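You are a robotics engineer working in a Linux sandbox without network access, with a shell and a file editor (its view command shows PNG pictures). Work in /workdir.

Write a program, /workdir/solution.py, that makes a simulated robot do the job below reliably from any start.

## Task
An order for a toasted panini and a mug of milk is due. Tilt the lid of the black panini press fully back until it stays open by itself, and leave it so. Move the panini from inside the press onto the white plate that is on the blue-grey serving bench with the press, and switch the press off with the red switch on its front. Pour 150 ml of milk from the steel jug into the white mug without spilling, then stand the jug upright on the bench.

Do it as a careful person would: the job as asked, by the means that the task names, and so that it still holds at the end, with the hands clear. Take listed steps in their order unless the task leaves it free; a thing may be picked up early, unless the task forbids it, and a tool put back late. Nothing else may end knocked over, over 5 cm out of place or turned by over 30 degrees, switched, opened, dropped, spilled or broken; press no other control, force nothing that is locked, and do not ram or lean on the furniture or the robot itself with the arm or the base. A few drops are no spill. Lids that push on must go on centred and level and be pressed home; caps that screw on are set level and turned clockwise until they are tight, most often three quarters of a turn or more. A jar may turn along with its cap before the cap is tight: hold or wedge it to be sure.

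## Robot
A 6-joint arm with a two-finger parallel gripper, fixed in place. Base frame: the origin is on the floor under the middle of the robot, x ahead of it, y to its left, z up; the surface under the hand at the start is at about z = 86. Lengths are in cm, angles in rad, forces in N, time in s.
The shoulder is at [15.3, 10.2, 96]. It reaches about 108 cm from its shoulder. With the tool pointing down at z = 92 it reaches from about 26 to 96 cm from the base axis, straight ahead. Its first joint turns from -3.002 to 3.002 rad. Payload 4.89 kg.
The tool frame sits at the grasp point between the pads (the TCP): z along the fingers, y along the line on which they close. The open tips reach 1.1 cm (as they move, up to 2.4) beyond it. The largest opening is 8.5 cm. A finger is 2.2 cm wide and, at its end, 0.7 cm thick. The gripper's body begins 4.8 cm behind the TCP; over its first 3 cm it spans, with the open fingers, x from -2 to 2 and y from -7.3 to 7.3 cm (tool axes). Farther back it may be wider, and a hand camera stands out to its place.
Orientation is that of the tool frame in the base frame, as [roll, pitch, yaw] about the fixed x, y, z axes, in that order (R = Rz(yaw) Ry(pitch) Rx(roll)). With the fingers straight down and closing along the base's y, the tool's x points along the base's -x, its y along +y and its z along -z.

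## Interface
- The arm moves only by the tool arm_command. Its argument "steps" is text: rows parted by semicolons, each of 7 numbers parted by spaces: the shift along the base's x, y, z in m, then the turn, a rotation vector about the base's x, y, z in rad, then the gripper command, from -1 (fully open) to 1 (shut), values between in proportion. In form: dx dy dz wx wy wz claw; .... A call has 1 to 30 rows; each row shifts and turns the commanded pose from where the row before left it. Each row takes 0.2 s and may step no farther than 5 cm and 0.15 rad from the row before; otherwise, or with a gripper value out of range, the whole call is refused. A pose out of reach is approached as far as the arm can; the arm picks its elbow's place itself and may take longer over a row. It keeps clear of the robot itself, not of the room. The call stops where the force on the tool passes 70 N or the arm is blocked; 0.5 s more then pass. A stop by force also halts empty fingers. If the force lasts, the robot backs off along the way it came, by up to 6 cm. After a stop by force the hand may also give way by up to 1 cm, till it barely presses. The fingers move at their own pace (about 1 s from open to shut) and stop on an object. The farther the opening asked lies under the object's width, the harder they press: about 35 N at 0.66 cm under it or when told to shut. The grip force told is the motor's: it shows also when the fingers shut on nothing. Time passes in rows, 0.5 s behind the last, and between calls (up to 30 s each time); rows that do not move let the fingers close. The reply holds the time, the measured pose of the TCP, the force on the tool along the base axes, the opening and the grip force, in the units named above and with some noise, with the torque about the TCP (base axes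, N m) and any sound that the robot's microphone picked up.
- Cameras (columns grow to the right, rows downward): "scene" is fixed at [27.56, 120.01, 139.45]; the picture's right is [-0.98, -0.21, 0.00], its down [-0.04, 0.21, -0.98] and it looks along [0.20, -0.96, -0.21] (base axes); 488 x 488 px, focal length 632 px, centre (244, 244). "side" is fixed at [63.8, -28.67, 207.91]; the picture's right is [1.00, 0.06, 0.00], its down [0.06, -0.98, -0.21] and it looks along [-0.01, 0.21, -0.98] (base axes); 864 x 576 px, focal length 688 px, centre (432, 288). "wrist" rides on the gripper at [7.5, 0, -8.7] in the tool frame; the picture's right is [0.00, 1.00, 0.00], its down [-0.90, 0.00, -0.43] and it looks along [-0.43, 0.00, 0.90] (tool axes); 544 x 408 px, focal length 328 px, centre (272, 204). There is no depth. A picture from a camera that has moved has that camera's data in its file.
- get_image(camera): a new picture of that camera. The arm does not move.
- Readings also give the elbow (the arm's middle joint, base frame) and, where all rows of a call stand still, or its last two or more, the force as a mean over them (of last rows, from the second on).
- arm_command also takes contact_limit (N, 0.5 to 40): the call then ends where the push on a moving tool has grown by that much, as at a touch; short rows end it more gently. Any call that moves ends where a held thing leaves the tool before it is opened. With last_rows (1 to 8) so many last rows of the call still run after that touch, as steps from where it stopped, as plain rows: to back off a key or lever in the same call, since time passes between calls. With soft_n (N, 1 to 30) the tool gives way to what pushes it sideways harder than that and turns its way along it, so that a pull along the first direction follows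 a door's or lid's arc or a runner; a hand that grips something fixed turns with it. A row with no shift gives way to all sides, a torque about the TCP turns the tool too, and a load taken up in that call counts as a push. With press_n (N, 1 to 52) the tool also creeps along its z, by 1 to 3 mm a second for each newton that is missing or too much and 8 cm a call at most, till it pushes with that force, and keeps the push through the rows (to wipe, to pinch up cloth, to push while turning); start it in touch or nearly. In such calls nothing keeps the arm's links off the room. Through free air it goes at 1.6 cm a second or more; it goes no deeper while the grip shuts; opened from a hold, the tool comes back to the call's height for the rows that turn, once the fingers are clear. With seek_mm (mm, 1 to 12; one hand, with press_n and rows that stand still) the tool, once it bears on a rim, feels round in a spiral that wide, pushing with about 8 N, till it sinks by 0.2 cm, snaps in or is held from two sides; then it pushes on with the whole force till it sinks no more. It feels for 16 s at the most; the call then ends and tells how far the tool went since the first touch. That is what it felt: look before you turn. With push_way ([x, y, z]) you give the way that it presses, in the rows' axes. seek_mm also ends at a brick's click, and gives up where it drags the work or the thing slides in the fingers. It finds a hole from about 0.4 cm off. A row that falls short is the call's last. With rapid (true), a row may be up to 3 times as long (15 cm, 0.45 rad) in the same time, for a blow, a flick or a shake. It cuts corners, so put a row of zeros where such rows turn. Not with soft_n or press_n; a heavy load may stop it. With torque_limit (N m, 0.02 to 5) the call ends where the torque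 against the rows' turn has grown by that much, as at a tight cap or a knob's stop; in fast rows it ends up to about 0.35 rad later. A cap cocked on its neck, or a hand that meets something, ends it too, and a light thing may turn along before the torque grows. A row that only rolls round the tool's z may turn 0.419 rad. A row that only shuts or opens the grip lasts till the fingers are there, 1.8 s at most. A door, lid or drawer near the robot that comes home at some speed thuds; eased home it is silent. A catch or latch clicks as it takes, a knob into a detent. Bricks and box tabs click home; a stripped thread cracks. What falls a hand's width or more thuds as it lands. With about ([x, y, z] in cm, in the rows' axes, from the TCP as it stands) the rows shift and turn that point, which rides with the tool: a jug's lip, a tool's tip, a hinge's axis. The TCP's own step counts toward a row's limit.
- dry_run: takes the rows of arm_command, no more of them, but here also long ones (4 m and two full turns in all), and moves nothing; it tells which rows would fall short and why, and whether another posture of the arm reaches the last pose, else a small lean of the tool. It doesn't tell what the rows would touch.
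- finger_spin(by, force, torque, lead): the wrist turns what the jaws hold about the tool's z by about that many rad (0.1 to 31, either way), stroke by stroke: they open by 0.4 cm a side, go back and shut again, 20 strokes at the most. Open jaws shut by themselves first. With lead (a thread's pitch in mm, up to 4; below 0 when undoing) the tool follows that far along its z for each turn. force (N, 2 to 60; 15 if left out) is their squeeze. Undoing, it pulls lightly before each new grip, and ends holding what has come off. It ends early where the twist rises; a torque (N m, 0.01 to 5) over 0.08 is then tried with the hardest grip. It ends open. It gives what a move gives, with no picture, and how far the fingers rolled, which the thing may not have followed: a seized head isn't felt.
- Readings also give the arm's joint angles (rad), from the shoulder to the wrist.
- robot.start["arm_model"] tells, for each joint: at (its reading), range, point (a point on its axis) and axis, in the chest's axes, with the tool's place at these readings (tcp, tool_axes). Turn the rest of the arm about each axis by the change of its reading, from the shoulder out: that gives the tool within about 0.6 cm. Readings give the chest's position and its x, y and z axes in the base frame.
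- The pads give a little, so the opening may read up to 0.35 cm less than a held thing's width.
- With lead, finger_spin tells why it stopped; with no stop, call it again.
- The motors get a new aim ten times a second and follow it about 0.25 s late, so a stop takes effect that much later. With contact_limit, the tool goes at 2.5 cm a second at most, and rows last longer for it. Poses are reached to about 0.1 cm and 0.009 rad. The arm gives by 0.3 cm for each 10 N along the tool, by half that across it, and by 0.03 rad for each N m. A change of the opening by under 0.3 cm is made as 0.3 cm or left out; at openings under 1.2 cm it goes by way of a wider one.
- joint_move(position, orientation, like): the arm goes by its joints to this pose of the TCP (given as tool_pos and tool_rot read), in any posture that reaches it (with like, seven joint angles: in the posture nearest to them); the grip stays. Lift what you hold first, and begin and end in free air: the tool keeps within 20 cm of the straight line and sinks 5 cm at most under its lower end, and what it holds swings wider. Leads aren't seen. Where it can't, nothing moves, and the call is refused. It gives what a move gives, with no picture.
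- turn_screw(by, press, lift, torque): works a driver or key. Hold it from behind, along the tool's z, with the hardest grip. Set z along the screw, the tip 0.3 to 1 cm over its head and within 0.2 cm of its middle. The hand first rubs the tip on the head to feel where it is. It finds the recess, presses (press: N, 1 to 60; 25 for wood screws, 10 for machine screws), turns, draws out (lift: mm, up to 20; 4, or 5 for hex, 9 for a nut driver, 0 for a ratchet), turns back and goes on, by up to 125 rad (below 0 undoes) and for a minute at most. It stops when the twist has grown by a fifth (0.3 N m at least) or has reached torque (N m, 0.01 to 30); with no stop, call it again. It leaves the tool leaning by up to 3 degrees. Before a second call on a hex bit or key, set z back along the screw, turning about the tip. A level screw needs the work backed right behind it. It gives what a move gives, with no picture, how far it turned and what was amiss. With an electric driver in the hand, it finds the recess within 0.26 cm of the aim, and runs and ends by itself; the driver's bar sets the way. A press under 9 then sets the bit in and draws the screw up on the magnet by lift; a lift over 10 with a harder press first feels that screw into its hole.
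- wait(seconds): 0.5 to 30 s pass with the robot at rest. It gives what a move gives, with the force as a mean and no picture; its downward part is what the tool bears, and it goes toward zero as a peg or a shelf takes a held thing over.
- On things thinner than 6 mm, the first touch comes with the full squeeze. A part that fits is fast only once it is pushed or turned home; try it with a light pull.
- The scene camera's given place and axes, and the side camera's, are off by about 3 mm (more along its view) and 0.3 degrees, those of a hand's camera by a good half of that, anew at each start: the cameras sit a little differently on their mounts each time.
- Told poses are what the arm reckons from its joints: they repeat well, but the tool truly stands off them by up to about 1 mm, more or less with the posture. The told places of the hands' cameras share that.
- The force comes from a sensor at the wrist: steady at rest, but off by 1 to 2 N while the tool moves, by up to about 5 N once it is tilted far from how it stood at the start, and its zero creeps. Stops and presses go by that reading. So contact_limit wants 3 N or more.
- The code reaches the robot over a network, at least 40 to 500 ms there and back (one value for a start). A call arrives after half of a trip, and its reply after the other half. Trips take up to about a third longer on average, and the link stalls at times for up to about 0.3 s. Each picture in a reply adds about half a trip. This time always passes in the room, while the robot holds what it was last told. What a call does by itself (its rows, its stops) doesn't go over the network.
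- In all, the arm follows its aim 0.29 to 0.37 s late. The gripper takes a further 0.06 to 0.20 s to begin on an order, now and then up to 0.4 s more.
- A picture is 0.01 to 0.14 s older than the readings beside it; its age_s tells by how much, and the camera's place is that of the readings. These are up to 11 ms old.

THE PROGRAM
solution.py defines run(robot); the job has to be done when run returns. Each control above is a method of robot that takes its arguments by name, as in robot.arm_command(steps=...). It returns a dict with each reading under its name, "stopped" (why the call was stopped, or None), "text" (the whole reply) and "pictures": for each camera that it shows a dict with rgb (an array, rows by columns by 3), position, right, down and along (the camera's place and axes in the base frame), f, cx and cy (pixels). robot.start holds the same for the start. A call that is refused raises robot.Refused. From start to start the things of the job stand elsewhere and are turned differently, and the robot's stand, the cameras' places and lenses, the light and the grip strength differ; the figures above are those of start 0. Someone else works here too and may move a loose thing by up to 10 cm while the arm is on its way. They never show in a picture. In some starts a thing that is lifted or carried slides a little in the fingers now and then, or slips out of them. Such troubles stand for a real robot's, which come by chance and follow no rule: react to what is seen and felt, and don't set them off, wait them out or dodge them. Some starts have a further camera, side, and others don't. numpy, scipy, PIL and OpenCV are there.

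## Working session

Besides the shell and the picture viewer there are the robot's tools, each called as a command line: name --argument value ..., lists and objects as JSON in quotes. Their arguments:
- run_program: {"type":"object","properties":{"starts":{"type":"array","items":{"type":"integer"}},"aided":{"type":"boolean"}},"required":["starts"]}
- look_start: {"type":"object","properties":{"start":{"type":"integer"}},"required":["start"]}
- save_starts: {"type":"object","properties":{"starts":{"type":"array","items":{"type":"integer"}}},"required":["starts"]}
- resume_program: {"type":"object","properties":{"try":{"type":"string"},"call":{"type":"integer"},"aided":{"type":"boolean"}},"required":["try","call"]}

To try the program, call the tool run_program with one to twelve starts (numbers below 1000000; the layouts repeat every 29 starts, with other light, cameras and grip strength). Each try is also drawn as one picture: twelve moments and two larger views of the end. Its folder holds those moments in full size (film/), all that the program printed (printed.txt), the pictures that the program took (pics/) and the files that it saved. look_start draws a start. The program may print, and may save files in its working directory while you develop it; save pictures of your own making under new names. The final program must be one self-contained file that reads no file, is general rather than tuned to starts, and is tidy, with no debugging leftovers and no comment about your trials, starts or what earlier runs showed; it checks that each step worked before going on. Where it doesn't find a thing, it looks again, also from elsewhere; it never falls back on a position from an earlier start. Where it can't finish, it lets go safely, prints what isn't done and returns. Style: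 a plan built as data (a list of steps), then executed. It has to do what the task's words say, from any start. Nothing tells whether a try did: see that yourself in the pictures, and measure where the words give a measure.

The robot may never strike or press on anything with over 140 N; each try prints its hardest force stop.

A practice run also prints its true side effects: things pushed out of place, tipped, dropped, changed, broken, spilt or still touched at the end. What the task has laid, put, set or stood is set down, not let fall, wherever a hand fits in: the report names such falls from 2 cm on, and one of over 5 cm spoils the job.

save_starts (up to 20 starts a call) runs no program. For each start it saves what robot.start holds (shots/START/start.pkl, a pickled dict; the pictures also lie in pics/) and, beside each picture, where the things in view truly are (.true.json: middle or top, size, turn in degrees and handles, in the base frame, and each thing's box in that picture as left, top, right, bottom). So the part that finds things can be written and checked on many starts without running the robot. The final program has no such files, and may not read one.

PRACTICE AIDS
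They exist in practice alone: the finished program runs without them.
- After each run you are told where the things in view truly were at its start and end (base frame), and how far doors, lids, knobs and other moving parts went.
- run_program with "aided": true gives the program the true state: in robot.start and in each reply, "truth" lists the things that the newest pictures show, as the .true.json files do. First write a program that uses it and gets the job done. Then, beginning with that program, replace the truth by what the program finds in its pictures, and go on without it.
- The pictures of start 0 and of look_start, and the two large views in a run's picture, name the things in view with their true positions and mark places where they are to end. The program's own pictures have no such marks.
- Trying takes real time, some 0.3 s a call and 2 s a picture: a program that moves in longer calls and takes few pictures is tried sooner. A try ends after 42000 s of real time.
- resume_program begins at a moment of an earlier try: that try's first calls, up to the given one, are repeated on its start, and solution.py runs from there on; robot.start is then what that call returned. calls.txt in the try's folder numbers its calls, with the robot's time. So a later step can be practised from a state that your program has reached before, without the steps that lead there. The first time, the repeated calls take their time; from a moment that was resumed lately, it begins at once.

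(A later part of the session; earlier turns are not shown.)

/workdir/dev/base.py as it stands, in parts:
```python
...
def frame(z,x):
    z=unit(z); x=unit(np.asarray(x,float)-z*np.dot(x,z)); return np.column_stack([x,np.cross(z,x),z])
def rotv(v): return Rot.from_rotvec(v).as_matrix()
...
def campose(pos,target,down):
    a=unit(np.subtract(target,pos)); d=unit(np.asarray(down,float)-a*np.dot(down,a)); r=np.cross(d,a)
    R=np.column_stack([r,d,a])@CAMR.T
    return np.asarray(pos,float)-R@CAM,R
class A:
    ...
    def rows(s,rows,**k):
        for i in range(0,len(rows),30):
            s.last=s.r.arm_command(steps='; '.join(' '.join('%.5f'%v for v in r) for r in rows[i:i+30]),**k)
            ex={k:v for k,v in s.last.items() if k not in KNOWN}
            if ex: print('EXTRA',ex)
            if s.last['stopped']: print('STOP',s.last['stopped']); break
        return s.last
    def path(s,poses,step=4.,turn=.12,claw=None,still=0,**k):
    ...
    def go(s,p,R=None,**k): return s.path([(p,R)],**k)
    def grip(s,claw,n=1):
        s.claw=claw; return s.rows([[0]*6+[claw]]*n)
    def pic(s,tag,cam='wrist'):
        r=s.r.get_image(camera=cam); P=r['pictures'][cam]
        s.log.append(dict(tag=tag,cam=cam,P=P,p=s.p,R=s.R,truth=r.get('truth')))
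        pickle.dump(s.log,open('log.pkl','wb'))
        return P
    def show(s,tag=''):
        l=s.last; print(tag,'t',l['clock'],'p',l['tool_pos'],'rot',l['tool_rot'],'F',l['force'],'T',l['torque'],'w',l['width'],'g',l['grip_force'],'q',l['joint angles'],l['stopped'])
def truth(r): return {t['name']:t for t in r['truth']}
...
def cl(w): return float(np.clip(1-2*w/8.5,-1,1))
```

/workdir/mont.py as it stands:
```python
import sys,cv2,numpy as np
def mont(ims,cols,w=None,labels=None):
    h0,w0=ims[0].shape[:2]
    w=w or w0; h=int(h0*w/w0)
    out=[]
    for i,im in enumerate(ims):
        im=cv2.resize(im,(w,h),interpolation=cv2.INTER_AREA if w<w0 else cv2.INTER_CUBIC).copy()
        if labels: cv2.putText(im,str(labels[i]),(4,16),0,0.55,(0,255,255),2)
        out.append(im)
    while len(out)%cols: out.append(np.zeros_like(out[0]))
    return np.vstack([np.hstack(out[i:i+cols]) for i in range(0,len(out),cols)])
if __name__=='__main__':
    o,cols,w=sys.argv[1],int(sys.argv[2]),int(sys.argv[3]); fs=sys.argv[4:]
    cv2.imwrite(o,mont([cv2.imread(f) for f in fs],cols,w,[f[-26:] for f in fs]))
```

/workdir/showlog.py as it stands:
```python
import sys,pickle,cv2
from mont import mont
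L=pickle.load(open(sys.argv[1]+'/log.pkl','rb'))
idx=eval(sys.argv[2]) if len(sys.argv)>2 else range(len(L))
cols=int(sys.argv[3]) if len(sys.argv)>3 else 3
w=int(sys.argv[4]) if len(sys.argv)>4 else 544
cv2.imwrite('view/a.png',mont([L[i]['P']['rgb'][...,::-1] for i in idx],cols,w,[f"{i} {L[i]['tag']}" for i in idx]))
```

View /workdir/view/a.png

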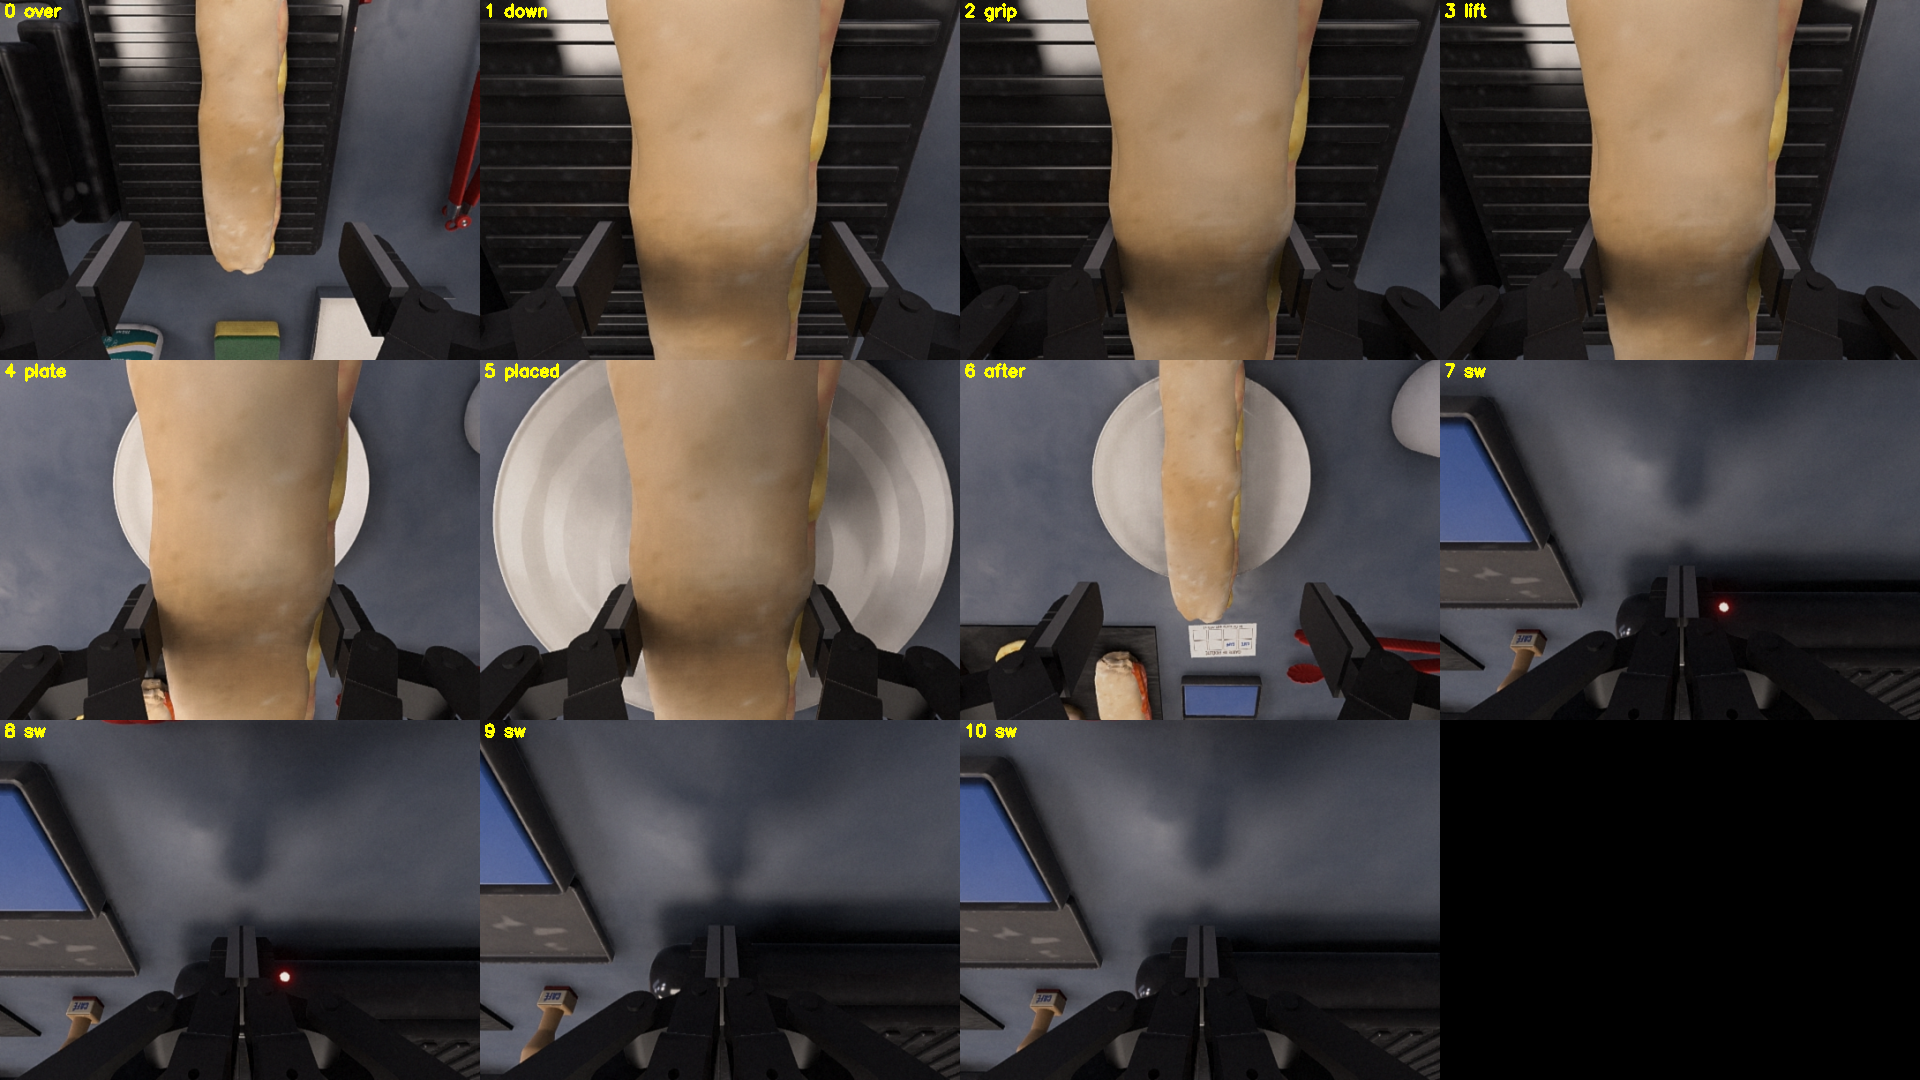

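```bash
cd /workdir; cat > dev/e6.py <<'E'
def run(robot):
    a=A(robot); T=truth(robot.start)
    def axis(t,off):
        y=np.radians(t['yaw']); return np.array([t['centre'][0]-off*np.cos(y),t['centre'][1]-off*np.sin(y),86.]),y
    j,jy=axis(T['steel milk jug'],1.9); m,my=axis(T['mug'],1.9)
    b=np.radians(30); GR=frame([np.sin(b),0,-np.cos(b)],[1,0,0]); GP=np.array([0,0,7.5]); LIP=np.array([4.25,0,11])
    def tool(base,az,tilt=0):
        J=rotv([0,0,az])@rotv([0,np.radians(tilt),0]); return base+J@GP,J@GR
    def pour(az,tilt,inn=1.9,h=1.6):
        J=rotv([0,0,az])@rotv([0,np.radians(tilt),0]); u=np.array([np.cos(az),np.sin(az),0])
        k=np.clip((tilt-15)/30,0,1)
        lip=m-u*(3.9+1.0-(inn+1.0)*k)+[0,0,9.5+h+(1-k)*1.2]
        return lip+J@(GP-LIP),J@GR
    def weigh(tag,s=2):
        a.last=robot.wait(seconds=s); print('W',tag,a.last['clock'],a.last['mean force'],a.last['torque'])
    def jug():
        t=truth(a.last).get('steel milk jug'); print('   ',t)
    p,R=tool(j,jy+np.pi)
    a.go(p-R[:,2]*9+[0,0,8],R); a.go(p-R[:,2]*8); a.pic('pre'); weigh('empty')
    a.go(p,contact_limit=5); a.show('at'); a.pic('at')
    a.grip(1); a.show('grip'); a.pic('grip')
    a.go(p+[0,0,2],step=.5); a.show('lift'); weigh('lift'); a.pic('lift'); jug()
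    az=np.radians(-135)
    p,R=pour(az,0); a.go(p+[0,0,0],R,step=2,turn=.08); a.show('side'); weigh('0'); a.pic('0'); jug()
    a.path([pour(az,t) for t in range(0,41,2)]); weigh('40 first'); a.pic('40'); jug()
    a.path([pour(az,t) for t in range(40,47,1)]);a.path([pour(az,t) for t in range(46,39,-1)]);  weigh('40')
    for top in (52,56,60,64,68,72):
        a.path([pour(az,t) for t in np.arange(40,top+.1,1)])
        for k in range(3): weigh('  hold %d'%top,1)
        a.pic('hold %d'%top); jug()
        a.path([pour(az,t) for t in np.arange(top,39.9,-2)]); weigh('40 after %d'%top)
    a.pic('e','scene')
    a.path([pour(az,t) for t in range(40,-1,-2)]); weigh('0'); a.pic('0')
    p,R=tool(j,jy+np.pi); a.go(p+[0,0,2],R,step=2,turn=.08); weigh('back'); a.go(p-[0,0,.5],contact_limit=4,step=.3); a.grip(-1); a.go(a.p-R[:,2]*10); a.pic('end')
    a.go(a.p+[0,0,8])
    for off in ([0,0,26],[5,0,25],[0,6,25]):
        p,R=campose(m+off,m+[1,0,6],[1,0,0]); a.go(p,R); a.pic('mug')
    print(a.log[-1]['truth'])
E
cat dev/base.py dev/e6.py > solution.py
```

```text
(no output)
```

run_program --starts '[0]' --aided true

```text
start 0: the program ran to its end; ended at 171 s after 80 calls; force stops 0; side effects: none; picture: runs/008_start0/film.png
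truly, at the start (base frame, cm): panini press lid middle [90.4, -2.0, 97.9], turned to 11.5 degrees (shut 0.0, open 100.0); cheese panini middle [88.0, -2.0, 93.6], turned 0.0 degrees; side plate middle [41.2, -28.4, 87.0], turned 139.0 degrees; panini press switch middle [77.9, -13.0, 88.7], turned to 7.0 degrees (shut -7.0, open 7.0); steel milk jug middle [41.7, 26.3, 91.5], turned -33.0 degrees; mug middle [33.7, -6.2, 90.7], turned 98.0 degrees; serving bench top [70.0, -53.3, 86.0], turned -90.0 degrees
truly, at the end (base frame, cm): panini press lid middle [90.4, -2.0, 97.9], turned to 11.5 degrees (shut 0.0, open 100.0); cheese panini middle [88.0, -2.0, 93.6], turned 0.0 degrees; side plate middle [41.2, -28.4, 87.0], turned 139.0 degrees; panini press switch middle [77.9, -13.0, 88.7], turned to 7.0 degrees (shut -7.0, open 7.0); steel milk jug middle [39.2, 27.3, 91.5], turned -30.0 degrees; mug middle [32.8, -12.3, 90.7], turned 107.0 degrees; tongs middle [64.0, -3.6, 87.5], turned -90.0 degrees; loyalty card middle [61.5, -25.5, 86.0], turned -87.0 degrees; ink pad middle [75.0, -25.5, 86.8], turned -90.0 degrees
truly, parts that move: panini press lid turns from 0 (shut) to 100 (open) degrees: 11.5 at the start, 11.5 to 11.5 on the way, 11.5 at the end; panini press switch turns from -7 (shut) to 7 (open) degrees: 7 at the start, 7 to 7 on the way, 7 at the end
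 milk jug', 'centre': [41.0, -0.9, 99.8], 'size': [12.5, 8.6, 11.0], 'yaw': 45.0, 'tilt': 39, 'foot_top_z': [91.6, 108.0], 'handles': [[43.7, 1.8, 104.7]]}
W 40 after 68 122.6 [-0.15, -0.25, -3.19] [-0.04, 0.0, 0.02]
W   hold 72 132.5 [-1.03, 0.81, -3.84] [-0.18, -0.04, -0.12]
W   hold 72 134.2 [-1.02, 0.8, -3.84] [-0.19, -0.04, -0.12]
W   hold 72 136.0 [-1.02, 0.8, -3.83] [-0.16, -0.07, -0.14]
    {'name': 'steel milk jug', 'centre': [40.9, -1.0, 100.3], 'size': [12.5, 8.6, 11.0], 'yaw': 45.0, 'tilt': 43, 'foot_top_z': [92.1, 108.6], 'handles': [[43.4, 1.4, 105.6]]}
W 40 after 72 143.1 [-0.24, -0.06, -3.72] [-0.04, -0.03, 0.01]
W 0 151.2 [1.65, -0.69, -4.23] [0.14, 0.17, -0.1]
W back 158.7 [1.85, -1.42, -4.41] [0.19, 0.19, 0.0]
EXTRA {'stopped in row 5': "the force on the tool changed by as much as was asked; the commanded pose now lies on the row's line, as far along as the tool got"}
STOP stopped in row 5: the force on the tool changed by as much as was asked; the commanded pose now lies on the row's line, as far along as the tool got
[{'name': 'panini press lid', 'centre': [90.4, -2.0, 97.9], 'handles': [[74.1, -2.0, 100.5]], 'moves': 'turns', 'axis': [0.0, 1.0, 0.0], 'pivot': [103.3, -2.0, 93.1], 'now': 11.5, 'shut_open': [0.0, 100.0]}, {'name': 'cheese panini', 'centre': [88.0, -2.0, 93.6], 'size': [6.3, 26.8, 3.7], 'yaw': 0.0, 'tilt': 0, 'foot_top_z': [91.8, 95.5]}, {'name': 'side plate', 'centre': [41.2, -28.4, 87.0], 'size': [20.0, 19.7, 2.0], 'yaw': 139.0, 'tilt': 0, 'foot_top_z': [86.0, 88.0]}, {'name': 'panini press switch', 'centre': [77.9, -13.0, 88.7], 'handles': [[77.8, -13.0, 88.0]], 'moves': 'turns', 'axis': [0.0, -1.0, 0.0], 'pivot': [78.0, -13.0, 88.8], 'now': 7.0, 'shut_open': [-7.0, 7.0]}, {'name': 'steel milk jug', 'centre': [39.2, 27.3, 91.5], 'size':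 [12.5, 8.6, 11.0], 'yaw': -30.0, 'tilt': 0, 'foot_top_z': [86.0, 97.0], 'handles': [[44.5, 24.3, 93.0]]}, {'name': 'mug', 'centre': [32.8, -12.3, 90.7], 'size': [11.6, 7.8, 9.5], 'yaw': 107.0, 'tilt': 0, 'foot_top_z': [86.0, 95.5], 'handles': [[31.2, -7.1, 91.5]]}, {'name': 'tongs', 'centre': [64.0, -3.6, 87.5], 'size': [26.9, 4.5, 3.0], 'yaw': -90.0, 'tilt': 0, 'foot_top_z': [86.0, 89.0], 'handles': [[62.5, -0.4, 87.5]]}, {'name': 'loyalty card', 'centre': [61.5, -25.5, 86.0], 'size': [8.5, 5.5, 0.0], 'yaw': -87.0, 'tilt': 0, 'foot_top_z': [86.0, 86.0]}, {'name': 'ink pad', 'centre': [75.0, -25.5, 86.8], 'size': [11.0, 14.4, 1.6], 'yaw': -90.0, 'tilt': 0, 'foot_top_z': [86.0, 87.6]}]
```

```bash
cd /workdir; sed "s/ q \[[^]]*\]//; s/'name.*'centre'//; s/'size.*'yaw/yaw/; s/'foot.*//" runs/008_start0/printed.txt | cut -c1-150 | head -64; python3 showlog.py runs/008_start0 '[0,1,2,3,4,5,6,8,11,12,13,15]' 4 480
```

```text
W empty 7.7 [1.6, -0.64, 0.18] [0.1, 0.14, 0.03]
at t 11.8 p [40.14, 27.31, 93.55] rot [-3.138, -0.524, 2.565] F [1.2, -1.1, 0.0] T [0.15, 0.12, 0.03] w 8.51 g 0.1 None
grip t 14.1 p [40.16, 27.29, 93.56] rot [-3.138, -0.524, 2.565] F [1.2, -1.7, 0.8] T [0.26, 0.02, 0.04] w 7.71 g 34.2 None
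lift t 16.0 p [40.09, 27.44, 95.49] rot [-3.138, -0.524, 2.565] F [1.1, -0.6, -5.0] T [0.13, 0.17, -0.01] w 7.71 g 34.7 None
W lift 18.7 [1.09, -0.68, -4.98] [0.16, 0.17, -0.01]
    {: [41.6, 26.4, 93.4], yaw': -33.0, 'tilt': 0, 
side t 23.6 p [40.42, -1.62, 94.78] rot [3.134, -0.525, -2.353] F [1.2, -0.7, -4.4] T [0.08, 0.15, -0.03] w 7.71 g 34.8 None
W 0 26.2 [0.93, -0.9, -4.49] [0.09, 0.14, -0.03]
    {: [41.7, -0.3, 92.7], yaw': 45.0, 'tilt': 1, 
W 40 first 34.3 [0.04, 0.53, -4.2] [-0.12, 0.01, 0.0]
    {: [41.6, -0.5, 96.8], yaw': 45.0, 'tilt': 35, 
W 40 41.8 [-0.32, -0.08, -3.19] [-0.04, -0.02, 0.0]
W   hold 52 47.0 [-0.65, 0.14, -3.86] [-0.1, -0.05, -0.06]
W   hold 52 48.6 [-0.62, 0.15, -3.86] [-0.11, -0.06, -0.06]
W   hold 52 50.3 [-0.63, 0.15, -3.86] [-0.12, -0.05, -0.06]
    {: [41.4, -0.7, 98.0], yaw': 45.0, 'tilt': 35, 
W 40 after 52 55.6 [-0.75, -0.4, -3.17] [0.02, -0.11, -0.03]
W   hold 56 61.5 [-0.84, 0.72, -3.99] [-0.16, -0.05, -0.06]
W   hold 56 63.2 [-0.86, 0.71, -3.96] [-0.16, -0.07, -0.07]
W   hold 56 64.9 [-0.87, 0.71, -3.96] [-0.16, -0.05, -0.06]
    {: [41.3, -0.8, 98.3], yaw': 45.0, 'tilt': 34, 
W 40 after 56 70.5 [-0.55, -0.5, -3.65] [0.01, -0.05, 0.0]
W   hold 60 77.3 [-0.58, 0.46, -3.54] [-0.18, -0.01, -0.08]
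W   hold 60 79.0 [-0.58, 0.44, -3.54] [-0.17, -0.01, -0.09]
W   hold 60 80.7 [-0.6, 0.44, -3.57] [-0.18, -0.01, -0.1]
    {: [41.2, -0.8, 98.7], yaw': 45.0, 'tilt': 35, 
W 40 after 60 86.7 [-0.25, -0.13, -3.33] [-0.05, -0.04, -0.02]
W   hold 64 94.2 [-0.85, 0.85, -4.16] [-0.18, -0.09, -0.12]
W   hold 64 96.0 [-0.83, 0.83, -4.17] [-0.18, -0.09, -0.12]
W   hold 64 97.7 [-0.83, 0.81, -4.16] [-0.17, -0.06, -0.1]
    {: [41.1, -0.8, 99.2], yaw': 45.0, 'tilt': 35, 
W 40 after 64 104.1 [-0.14, -0.3, -3.5] [-0.02, 0.0, 0.01]
W   hold 68 112.4 [-1.27, 0.59, -3.71] [-0.17, -0.09, -0.14]
W   hold 68 114.1 [-1.29, 0.59, -3.73] [-0.16, -0.08, -0.12]
W   hold 68 115.8 [-1.27, 0.6, -3.76] [-0.16, -0.07, -0.14]
    {: [41.0, -0.9, 99.8], yaw': 45.0, 'tilt': 39, 
W 40 after 68 122.6 [-0.15, -0.25, -3.19] [-0.04, 0.0, 0.02]
W   hold 72 132.5 [-1.03, 0.81, -3.84] [-0.18, -0.04, -0.12]
W   hold 72 134.2 [-1.02, 0.8, -3.84] [-0.19, -0.04, -0.12]
W   hold 72 136.0 [-1.02, 0.8, -3.83] [-0.16, -0.07, -0.14]
    {: [40.9, -1.0, 100.3], yaw': 45.0, 'tilt': 43, 
W 40 after 72 143.1 [-0.24, -0.06, -3.72] [-0.04, -0.03, 0.01]
W 0 151.2 [1.65, -0.69, -4.23] [0.14, 0.17, -0.1]
W back 158.7 [1.85, -1.42, -4.41] [0.19, 0.19, 0.0]
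EXTRA {'stopped in row 5': "the force on the tool changed by as much as was asked; the commanded pose now lies on the row's line, as far along as the 
STOP stopped in row 5: the force on the tool changed by as much as was asked; the commanded pose now lies on the row's line, as far along as the tool 
[{: [75.0, -25.5, 86.8], yaw': -90.0, 'tilt': 0, 
```

View /workdir/view/a.png

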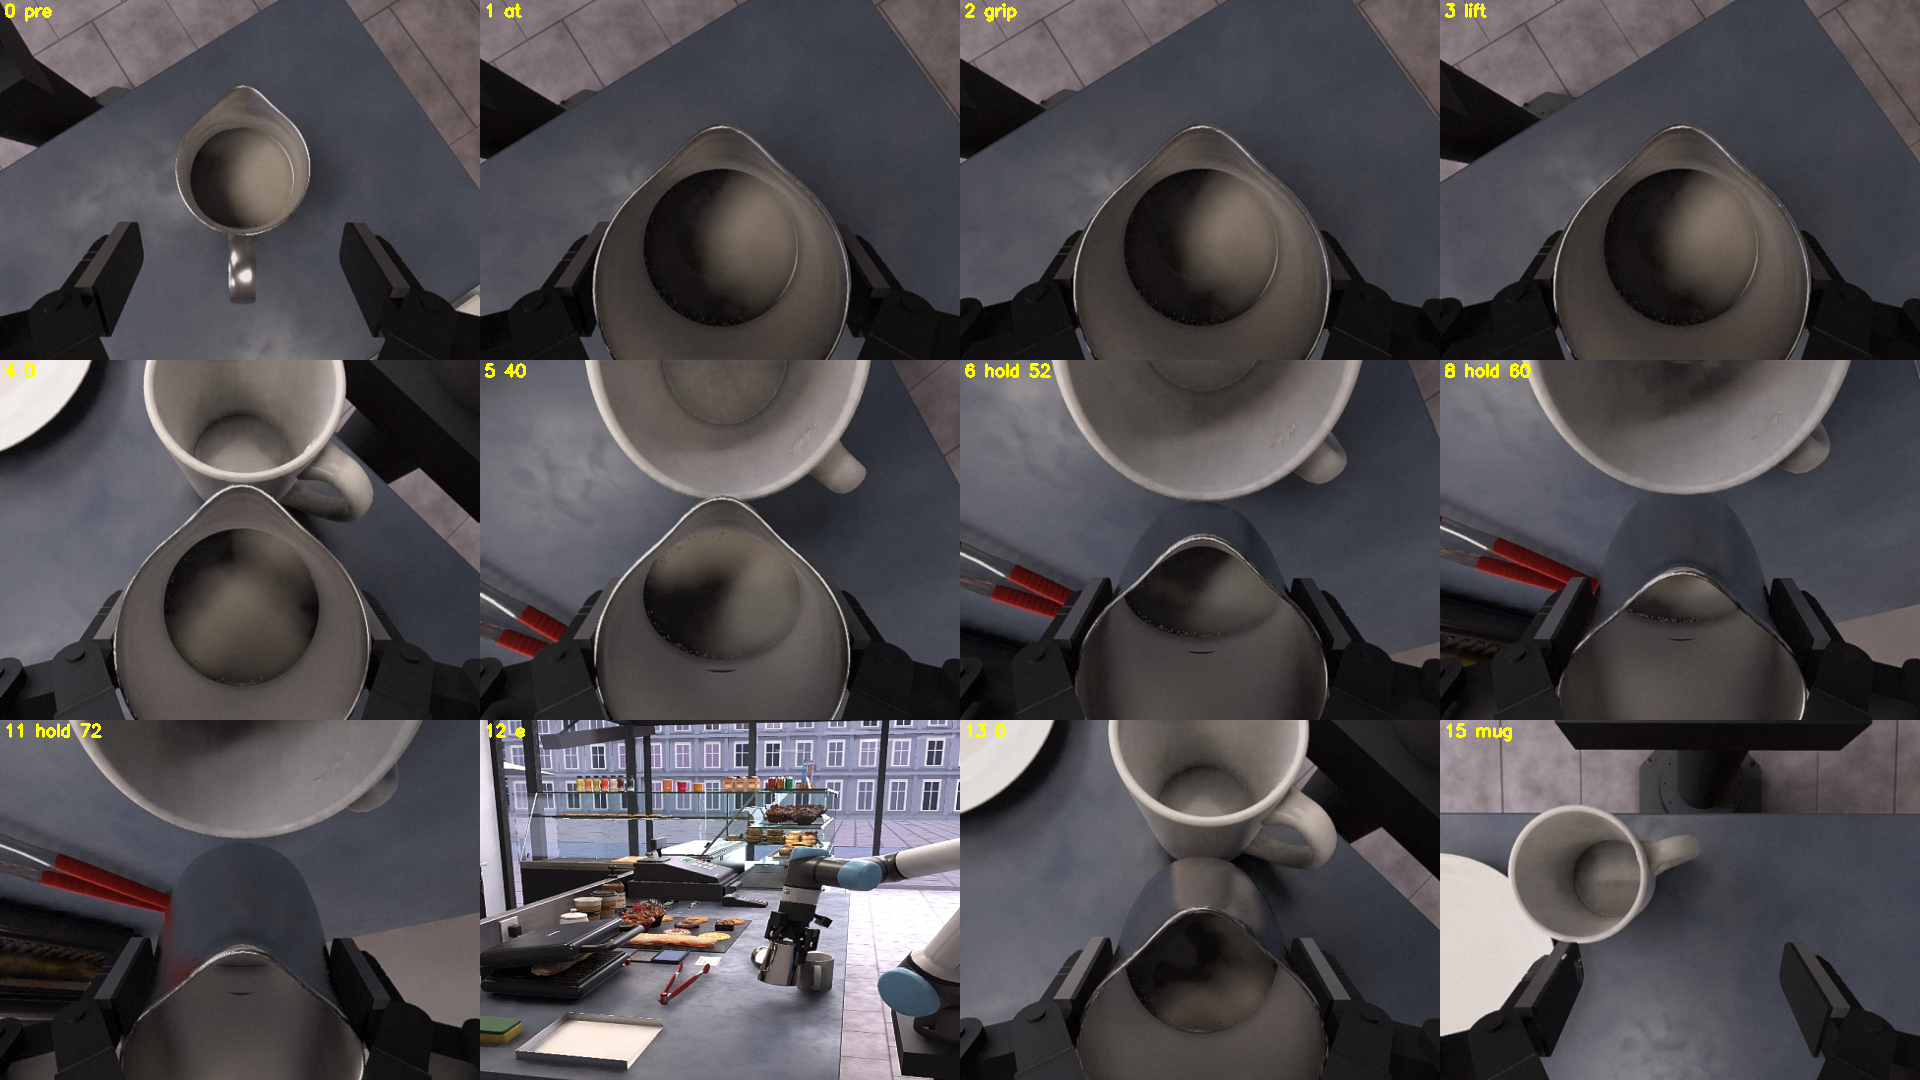

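```bash
cd /workdir; cat >> dev/base.py <<'E'
def axis(t,off=1.9):
    y=np.radians(t['yaw']); return np.array([t['centre'][0]-off*np.cos(y),t['centre'][1]-off*np.sin(y),86.]),y
E
cat > dev/e7.py <<'E'
def run(robot):
    a=A(robot)
    def jug():
        t=truth(a.last).get('steel milk jug'); return t['centre'],t['yaw'],t['tilt']
    T=truth(robot.start); t=T['steel milk jug']
    for beta,gx,gz in ((30,7.2,7.0),(30,7.0,5.6),(45,6.9,5.0),(15,7.3,7.2),(45,6.8,8.0),(30,6.3,8.6)):
        j,jy=axis(t); b=np.radians(beta); GR=frame([np.sin(b),0,-np.cos(b)],[1,0,0]); GP=np.array([-gx,0,gz])
        def tool(base,az,tilt=0):
            J=rotv([0,0,az])@rotv([0,np.radians(tilt),0]); return base+J@GP,J@GR
        p,R=tool(j,jy+np.pi)
        a.go(p-R[:,2]*9,R,claw=cl(3.5)); a.go(p,contact_limit=5); a.grip(1); a.pic('grip'); print('==',beta,gx,gz,a.last['width'],a.last['grip_force'],jug())
        a.go(p+[0,0,2],step=.5); a.last=robot.wait(seconds=3); a.pic('lift'); print('lift',a.last['mean force'],a.last['torque'],jug())
        a.path([(p+[0,0,4],R),(p+[0,0,1.5],R)]*3); a.last=robot.wait(seconds=8); a.pic('bounce'); print('bounce',jug())
        a.go(p-[0,0,.3],contact_limit=3,step=.3); a.grip(cl(3.5)); a.go(a.p-R[:,2]*9); t=truth(a.last)['steel milk jug']; print('down',jug())
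E
cat dev/base.py dev/e7.py > solution.py; sed -i "s/if ex: print('EXTRA',ex)/if 'heard' in ex: print('HEARD',ex['heard'])/; s/print('STOP',s.last\['stopped'\])/print('STOP',s.last['stopped'][:70])/" dev/base.py solution.py
```

```text
(no output)
```

run_program --starts '[0,22]' --aided true

```text
start 0: the program ran to its end; ended at 180 s after 78 calls; force stops 0; side effects: none; picture: runs/009_start0/film.png
truly, at the start (base frame, cm): panini press lid middle [90.4, -2.0, 97.9], turned to 11.5 degrees (shut 0.0, open 100.0); cheese panini middle [88.0, -2.0, 93.6], turned 0.0 degrees; side plate middle [41.2, -28.4, 87.0], turned 139.0 degrees; panini press switch middle [77.9, -13.0, 88.7], turned to 7.0 degrees (shut -7.0, open 7.0); steel milk jug middle [41.7, 26.3, 91.5], turned -33.0 degrees; mug middle [33.7, -6.2, 90.7], turned 98.0 degrees; serving bench top [70.0, -53.3, 86.0], turned -90.0 degrees
truly, at the end (base frame, cm): panini press lid middle [90.4, -2.0, 97.9], turned to 11.5 degrees (shut 0.0, open 100.0); cheese panini middle [88.0, -2.0, 93.6], turned 0.0 degrees; side plate middle [41.2, -28.4, 87.0], turned 139.0 degrees; panini press switch middle [77.9, -13.0, 88.7], turned to 7.0 degrees (shut -7.0, open 7.0); steel milk jug middle [42.8, 25.9, 91.5], turned -35.0 degrees; mug middle [33.7, -6.2, 90.7], turned 98.0 degrees; paper napkin middle [67.1, 30.8, 86.4], its own corners [[59.5, 39.2, 86.4], [58.7, 23.2, 86.4], [74.7, 22.4, 86.4], [75.5, 38.4, 86.4]], 100% lying open; paper napkin middle [67.4, 31.2, 86.3], its own corners [[59.3, 39.0, 86.3], [59.5, 23.0, 86.3], [75.5, 23.3, 86.3], [75.3, 39.3, 86.3]], 100% lying open; paper napkin middle [67.7, 30.8, 86.2], its own corners [[60.0, 39.1,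 86.2], [59.4, 23.1, 86.2], [75.4, 22.5, 86.2], [76.0, 38.5, 86.2]], 100% lying open; paper napkin middle [68.0, 31.2, 86.2], its own corners [[59.7, 38.9, 86.2], [60.3, 22.9, 86.2], [76.3, 23.5, 86.2], [75.7, 39.5, 86.2]], 100% lying open; napkin tray middle [68.0, 31.0, 87.1], turned -90.0 degrees; tongs middle [64.0, -3.6, 87.5], turned -90.0 degrees; sponge middle [87.0, 32.0, 87.6]
truly, parts that move: panini press lid turns from 0 (shut) to 100 (open) degrees: 11.5 at the start, 11.5 to 11.5 on the way, 11.5 at the end; panini press switch turns from -7 (shut) to 7 (open) degrees: 7 at the start, 7 to 7 on the way, 7 at the end
== 30 7.2 7.0 1.48 34.9 ([41.7, 26.3, 91.5], -33.0, 0)
lift [1.72, -1.3, -2.12] [0.15, 0.08, -0.01] ([41.8, 26.3, 92.6], -33.0, 12)
bounce ([41.7, 26.4, 92.3], -33.0, 9)
STOP stopped in row 7: the force on the tool changed by as much as was aske
down ([41.8, 26.3, 91.5], -33.0, 0)
== 30 7.0 5.6 1.48 34.3 ([41.8, 26.4, 91.5], -33.0, 0)
lift [1.29, -1.19, -3.2] [0.15, 0.06, -0.01] ([41.5, 26.5, 92.7], -34.0, 13)
bounce ([41.7, 26.5, 92.4], -33.0, 10)
STOP stopped in row 7: the force on the tool changed by as much as was aske
down ([41.7, 26.3, 91.5], -33.0, 0)
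== 45 6.9 5.0 1.52 34.7 ([41.7, 26.3, 91.5], -33.0, 0)
lift [1.98, -1.47, -3.18] [0.22, 0.23, 0.0] ([41.4, 26.5, 92.7], -33.0, 13)
bounce ([41.6, 26.5, 92.4], -33.0, 9)
STOP stopped in row 7: the force on the tool changed by as much as was aske
down ([41.8, 26.3, 91.5], -33.0, 0)
== 15 7.3 7.2 1.48 35.0 ([41.8, 26.3, 91.5], -33.0, 0)
lift [0.51, -0.64, -2.87] [0.1, 0.04, 0.0] ([41.8, 26.4, 92.5], -34.0, 11)
bounce ([41.9, 26.4, 92.3], -34.0, 8)
STOP stopped in row 7: the force on the tool changed by as much as was aske
down ([41.8, 26.4, 91.5], -34.0, 0)
== 45 6.8 8.0 1.44 34.5 ([41.8, 26.4, 91.5], -34.0, 0)
lift [2.52, -1.41, -5.11] [0.08, 0.13, 0.04] ([42.4, 26.1, 92.6], -34.0, 10)
bounce ([42.3, 26.0, 92.4], -34.0, 9)
STOP stopped in row 4: the force on the tool changed by as much as was aske
down ([42.3, 26.0, 91.5], -35.0, 0)
== 30 6.3 8.6 1.44 34.8 ([42.3, 26.0, 91.5], -35.0, 0)
lift [1.78, -1.21, -5.04] [0.04, 0.06, 0.01] ([42.6, 25.9, 93.3], -35.0, 2)
bounce ([42.7, 25.8, 92.7], -35.0, 4)
STOP stopped in row 5: the force on the tool changed by as much as was aske
down ([42.8, 25.9, 91.5], -35.0, 0)

start 22: the program ran to its end; ended at 192 s after 78 calls; force stops 0; side effects: none; picture: runs/009_start22/film.png
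truly, at the start (base frame, cm): panini press lid middle [95.4, -7.0, 97.9], turned to 11.5 degrees (shut 0.0, open 100.0); cheese panini middle [93.0, -7.0, 93.6], turned 0.0 degrees; side plate middle [43.6, -32.1, 87.0], turned 4.0 degrees; panini press switch middle [82.9, -18.0, 88.7], turned to 7.0 degrees (shut -7.0, open 7.0); steel milk jug middle [51.5, 29.7, 91.5], turned -3.0 degrees; mug middle [47.8, -4.5, 90.7], turned -28.0 degrees; serving bench top [75.0, -58.3, 86.0], turned -90.0 degrees
truly, at the end (base frame, cm): panini press lid middle [95.4, -7.0, 97.9], turned to 11.5 degrees (shut 0.0, open 100.0); cheese panini middle [93.0, -7.0, 93.6], turned 0.0 degrees; side plate middle [43.6, -32.1, 87.0], turned 4.0 degrees; steel milk jug middle [52.9, 30.1, 91.5], turned -4.0 degrees; mug middle [47.8, -4.5, 90.7], turned -28.0 degrees; serving bench top [75.0, -58.3, 86.0], turned -90.0 degrees; paper napkin middle [72.1, 25.8, 86.4], its own corners [[64.5, 34.2, 86.4], [63.7, 18.2, 86.4], [79.7, 17.4, 86.4], [80.5, 33.4, 86.4]], 100% lying open; paper napkin middle [72.4, 26.2, 86.3], its own corners [[64.3, 34.0, 86.3], [64.5, 18.0, 86.3], [80.5, 18.3, 86.3], [80.3, 34.3, 86.3]], 100% lying open; paper napkin middle [72.7, 25.8, 86.2], its own corners [[65.0, 34.1, 86.2], [64.4, 18.1, 86.2], [80.4, 17.5, 86.2], [81.0, 33.5, 86.2]], 100% lying open; paper napkin middle [73.0, 26.2, 86.2], its own corners [[64.7, 33.9, 86.2], [65.3, 17.9, 86.2], [81.3, 18.5, 86.2], [80.7, 34.5, 86.2]], 100% lying open; napkin tray middle [73.0, 26.0, 87.1], turned -90.0 degrees; sponge middle [92.0, 27.0, 87.6]; tongs middle [69.0, -8.6, 87.5], turned -90.0 degrees
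truly, parts that move: panini press lid turns from 0 (shut) to 100 (open) degrees: 11.5 at the start, 11.5 to 11.5 on the way, 11.5 at the end; panini press switch turns from -7 (shut) to 7 (open) degrees: 7 at the start, 7 to 7 on the way, 7 at the end; spray bottle trigger turns from 0 (shut) to 20 (open) degrees: -0 at the start, -0 to -0 on the way, -0 at the end
== 30 7.2 7.0 1.48 41.4 ([51.5, 29.7, 91.5], -3.0, 0)
lift [1.54, -1.16, -2.42] [0.13, 0.18, -0.05] ([51.6, 29.8, 92.5], -3.0, 11)
bounce ([51.5, 29.8, 92.3], -4.0, 9)
STOP stopped in row 7: the force on the tool changed by as much as was aske
down ([51.6, 29.7, 91.5], -4.0, 0)
== 30 7.0 5.6 1.48 41.8 ([51.6, 29.7, 91.5], -4.0, 0)
lift [2.49, -1.06, -1.87] [0.19, 0.08, -0.08] ([51.4, 29.8, 92.7], -4.0, 13)
bounce ([51.3, 29.8, 92.4], -5.0, 10)
STOP stopped in row 7: the force on the tool changed by as much as was aske
down ([51.6, 29.8, 91.5], -5.0, 0)
== 45 6.9 5.0 1.51 41.6 ([51.6, 29.8, 91.5], -5.0, 0)
lift [2.76, -0.79, -1.84] [0.09, 0.11, -0.06] ([51.2, 29.9, 92.7], -5.0, 13)
bounce ([51.3, 29.8, 92.4], -5.0, 10)
STOP stopped in row 7: the force on the tool changed by as much as was aske
down ([51.5, 29.8, 91.5], -5.0, 0)
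== 15 7.3 7.2 1.48 41.3 ([51.5, 29.8, 91.5], -5.0, 0)
lift [1.51, -0.53, -1.55] [0.09, 0.09, -0.02] ([51.5, 29.9, 92.5], -6.0, 11)
bounce ([51.4, 29.9, 92.3], -6.0, 8)
STOP stopped in row 7: the force on the tool changed by as much as was aske
down ([51.5, 29.9, 91.5], -6.0, 0)
== 45 6.8 8.0 1.44 42.1 ([51.5, 29.9, 91.5], -6.0, 0)
lift [2.82, -2.04, -3.84] [0.2, -0.01, -0.17] ([52.1, 30.0, 92.5], -7.0, 10)
bounce ([52.2, 29.8, 92.4], -6.0, 9)
STOP stopped in row 4: the force on the tool changed by as much as was aske
down ([52.3, 29.9, 91.5], -6.0, 0)
== 30 6.3 8.6 1.44 41.3 ([52.3, 29.9, 91.5], -6.0, 0)
lift [2.39, -1.55, -3.72] [0.17, -0.01, -0.1] ([52.6, 30.0, 93.4], -7.0, 3)
bounce ([52.8, 30.0, 92.6], -6.0, 6)
STOP stopped in row 4: the force on the tool changed by as much as was aske
down ([52.9, 30.1, 91.5], -4.0, 0)
```

```bash
cd /workdir; cat > dev/e8.py <<'E'
def run(robot):
    a=A(robot)
    def jug():
        t=truth(a.last).get('steel milk jug'); return t['centre'],t['yaw'],t['tilt']
    T=truth(robot.start); t=T['steel milk jug']
    for beta,gx,gz in ((30,0,5.),(40,0,5.),(20,0,5.),(30,0,6.6)):
        j,jy=axis(t); b=np.radians(beta); GR=frame([np.sin(b),0,-np.cos(b)],[1,0,0]); GP=np.array([-gx,0,gz])
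        def tool(base,az,tilt=0):
            J=rotv([0,0,az])@rotv([0,np.radians(tilt),0]); return base+J@GP,J@GR
        p,R=tool(j,jy+np.pi)
        a.go(p+[0,0,10],R,claw=-1); a.go(p+[0,0,3]); a.go(p,contact_limit=3,step=.2); a.show('touch'); print('depth',a.p[2]-86,jug())
        if a.last['stopped']: a.go(a.p+[0,0,.15])
        GP[2]=a.p[2]-86; p=a.p
        a.grip(1); a.pic('grip'); print('==',beta,GP,a.last['width'],a.last['grip_force'],a.last['force'],jug())
        a.go(p+[0,0,4],step=.5); print('lift',a.last['force'],jug())
        for tl in (20,30,40,44):
            a.go(*tool(j+[0,0,5],jy+np.pi,tl),turn=.035); a.last=robot.wait(seconds=3); print(tl,jug())
        a.pic('44');a.last=robot.wait(seconds=20); print(tl,jug());a.pic('44')
        a.go(*tool(j+[0,0,2],jy+np.pi,0),turn=.035); print('back',jug())
        a.go(p-[0,0,.3],contact_limit=3,step=.3); a.grip(-1); a.go(a.p+[0,0,10]); t=truth(a.last)['steel milk jug']; print('down',jug())
E
cat dev/base.py dev/e8.py > solution.py
```

```text
(no output)
```

run_program --starts '[0]' --aided true

```text
start 0: the program ran to its end; ended at 264 s after 88 calls; force stops 0; side effects: none; picture: runs/010_start0/film.png
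truly, at the start (base frame, cm): panini press lid middle [90.4, -2.0, 97.9], turned to 11.5 degrees (shut 0.0, open 100.0); cheese panini middle [88.0, -2.0, 93.6], turned 0.0 degrees; side plate middle [41.2, -28.4, 87.0], turned 139.0 degrees; panini press switch middle [77.9, -13.0, 88.7], turned to 7.0 degrees (shut -7.0, open 7.0); steel milk jug middle [41.7, 26.3, 91.5], turned -33.0 degrees; mug middle [33.7, -6.2, 90.7], turned 98.0 degrees; serving bench top [70.0, -53.3, 86.0], turned -90.0 degrees
truly, at the end (base frame, cm): panini press lid middle [90.4, -2.0, 97.9], turned to 11.5 degrees (shut 0.0, open 100.0); cheese panini middle [88.0, -2.0, 93.6], turned 0.0 degrees; side plate middle [41.2, -28.4, 87.0], turned 139.0 degrees; panini press switch middle [77.9, -13.0, 88.7], turned to 7.0 degrees (shut -7.0, open 7.0); steel milk jug middle [41.1, 26.4, 91.5], turned -34.0 degrees; mug middle [33.7, -6.2, 90.7], turned 98.0 degrees; paper napkin middle [67.1, 30.8, 86.4], its own corners [[59.5, 39.2, 86.4], [58.7, 23.2, 86.4], [74.7, 22.4, 86.4], [75.5, 38.4, 86.4]], 100% lying open; paper napkin middle [67.4, 31.2, 86.3], its own corners [[59.3, 39.0, 86.3], [59.5, 23.0, 86.3], [75.5, 23.3, 86.3], [75.3, 39.3, 86.3]], 100% lying open; paper napkin middle [67.7, 30.8, 86.2], its own corners [[60.0, 39.1, 86.2], [59.4, 23.1, 86.2], [75.4, 22.5, 86.2], [76.0, 38.5, 86.2]], 100% lying open; paper napkin middle [68.0, 31.2, 86.2], its own corners [[59.7, 38.9, 86.2], [60.3, 22.9, 86.2], [76.3, 23.5, 86.2], [75.7, 39.5, 86.2]], 100% lying open; napkin tray middle [68.0, 31.0, 87.1], turned -90.0 degrees; tongs middle [64.0, -3.6, 87.5], turned -90.0 degrees
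truly, parts that move: panini press lid turns from 0 (shut) to 100 (open) degrees: 11.5 at the start, 11.5 to 11.5 on the way, 11.5 at the end; panini press switch turns from -7 (shut) to 7 (open) degrees: 7 at the start, 7 to 7 on the way, 7 at the end
1.957, 1.536, 1.145, 0.559] stopped in row 3: the force on the tool changed by as much as was asked; the commanded pose now lies on the row's line, as far along as the tool got
depth 7.790000000000006 ([41.4, 26.3, 91.5], -33.0, 0)
== 40 [0.   0.   7.96] 7.68 34.6 [2.3, -1.5, 0.4] ([41.4, 26.3, 91.5], -33.0, 0)
lift [1.9, -1.5, -4.9] ([41.5, 26.3, 95.5], -33.0, 0)
20 ([39.7, 27.4, 96.9], -33.0, 21)
30 ([38.9, 27.9, 96.7], -33.0, 30)
40 ([38.1, 28.4, 96.4], -33.0, 40)
44 ([37.8, 28.7, 96.3], -33.0, 44)
44 ([37.8, 28.7, 96.3], -33.0, 44)
back ([41.4, 26.2, 93.6], -33.0, 0)
STOP stopped in row 8: the force on the tool changed by as much as was aske
down ([41.4, 26.3, 91.5], -33.0, 0)
STOP stopped in row 8: the force on the tool changed by as much as was aske
touch t 136.8 p [39.85, 27.35, 92.87] rot [3.138, -0.354, 2.569] F [1.5, -0.4, 0.8] T [0.05, 0.12, 0.05] w 8.51 g 0.1 q [0.216, 0.038, 0.0, 2.08, 1.866, 1.319, 0.757] stopped in row 8: the force on the tool changed by as much as was asked; the commanded pose now lies on the row's line, as far along as the tool got
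depth 6.8700000000000045 ([41.4, 26.3, 91.5], -33.0, 0)
== 20 [0.   0.   6.94] 7.75 34.9 [3.6, 0.0, 5.1] ([41.3, 26.3, 91.5], -33.0, 0)
lift [1.5, -0.9, -4.5] ([41.2, 26.4, 95.0], -33.0, 0)
20 ([39.8, 27.3, 96.6], -34.0, 20)
30 ([38.9, 28.0, 96.4], -34.0, 30)
40 ([38.1, 28.4, 96.2], -33.0, 40)
44 ([37.8, 28.6, 96.0], -33.0, 44)
44 ([37.8, 28.6, 96.0], -33.0, 44)
back ([41.4, 26.3, 93.2], -34.0, 0)
STOP stopped in row 8: the force on the tool changed by as much as was aske
down ([41.3, 26.3, 91.5], -34.0, 0)
STOP stopped in row 13: the force on the tool changed by as much as was ask
touch t 203.3 p [39.69, 27.33, 93.41] rot [3.142, -0.525, 2.546] F [2.1, -1.1, 0.5] T [0.15, 0.23, 0.04] w 8.51 g 0.2 q [0.157, 0.084, 0.0, 2.026, 1.71, 1.22, 0.681] stopped in row 13: the force on the tool changed by as much as was asked; the commanded pose now lies on the row's line, as far along as the tool got
depth 7.409999999999997 ([41.3, 26.3, 91.5], -34.0, 0)
== 30 [0.   0.   7.51] 7.75 34.7 [2.0, -2.5, 0.3] ([41.3, 26.2, 91.5], -34.0, 0)
lift [2.0, -1.4, -4.6] ([41.2, 26.2, 95.5], -34.0, 0)
20 ([39.6, 27.5, 96.9], -34.0, 20)
30 ([38.8, 28.0, 96.6], -33.0, 30)
40 ([38.1, 28.6, 96.3], -33.0, 36)
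44 ([37.7, 28.7, 96.0], -33.0, 36)
44 ([37.7, 28.7, 96.0], -33.0, 36)
back ([41.2, 26.4, 93.2], -33.0, 9)
STOP stopped in row 7: the force on the tool changed by as much as was aske
down ([41.1, 26.4, 91.5], -34.0, 0)
```

```bash
cd /workdir; sed "s/ q \[.*//" runs/010_start0/printed.txt | cut -c1-150 | head -18; python3 showlog.py runs/010_start0 '[0,2,3,5,6,8,9,11]' 4 480
```

```text
STOP stopped in row 5: the force on the tool changed by as much as was aske
touch t 6.7 p [40.13, 27.26, 93.39] rot [-3.142, -0.522, 2.564] F [1.7, -0.8, 1.0] T [0.11, 0.15, 0.06] w 8.51 g 0.0
depth 7.390000000000001 ([41.7, 26.3, 91.5], -33.0, 0)
== 30 [0.   0.   7.47] 7.75 34.3 [2.0, -0.8, -0.2] ([41.7, 26.3, 91.5], -33.0, 0)
lift [1.2, -0.9, -4.9] ([41.7, 26.3, 95.5], -33.0, 0)
20 ([40.0, 27.4, 96.8], -33.0, 20)
30 ([39.2, 28.0, 96.7], -33.0, 30)
40 ([38.4, 28.5, 96.2], -33.0, 35)
44 ([38.2, 28.6, 96.0], -32.0, 35)
44 ([38.2, 28.6, 95.9], -32.0, 35)
back ([41.6, 26.5, 93.1], -33.0, 10)
STOP stopped in row 7: the force on the tool changed by as much as was aske
down ([41.4, 26.3, 91.5], -33.0, 0)
STOP stopped in row 3: the force on the tool changed by as much as was aske
touch t 70.8 p [39.75, 27.33, 93.79] rot [3.136, -0.703, 2.567] F [1.9, -1.4, 0.0] T [0.17, 0.19, 0.02] w 8.51 g 0.0
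depth 7.790000000000006 ([41.4, 26.3, 91.5], -33.0, 0)
== 40 [0.   0.   7.96] 7.68 34.6 [2.3, -1.5, 0.4] ([41.4, 26.3, 91.5], -33.0, 0)
lift [1.9, -1.5, -4.9] ([41.5, 26.3, 95.5], -33.0, 0)
```

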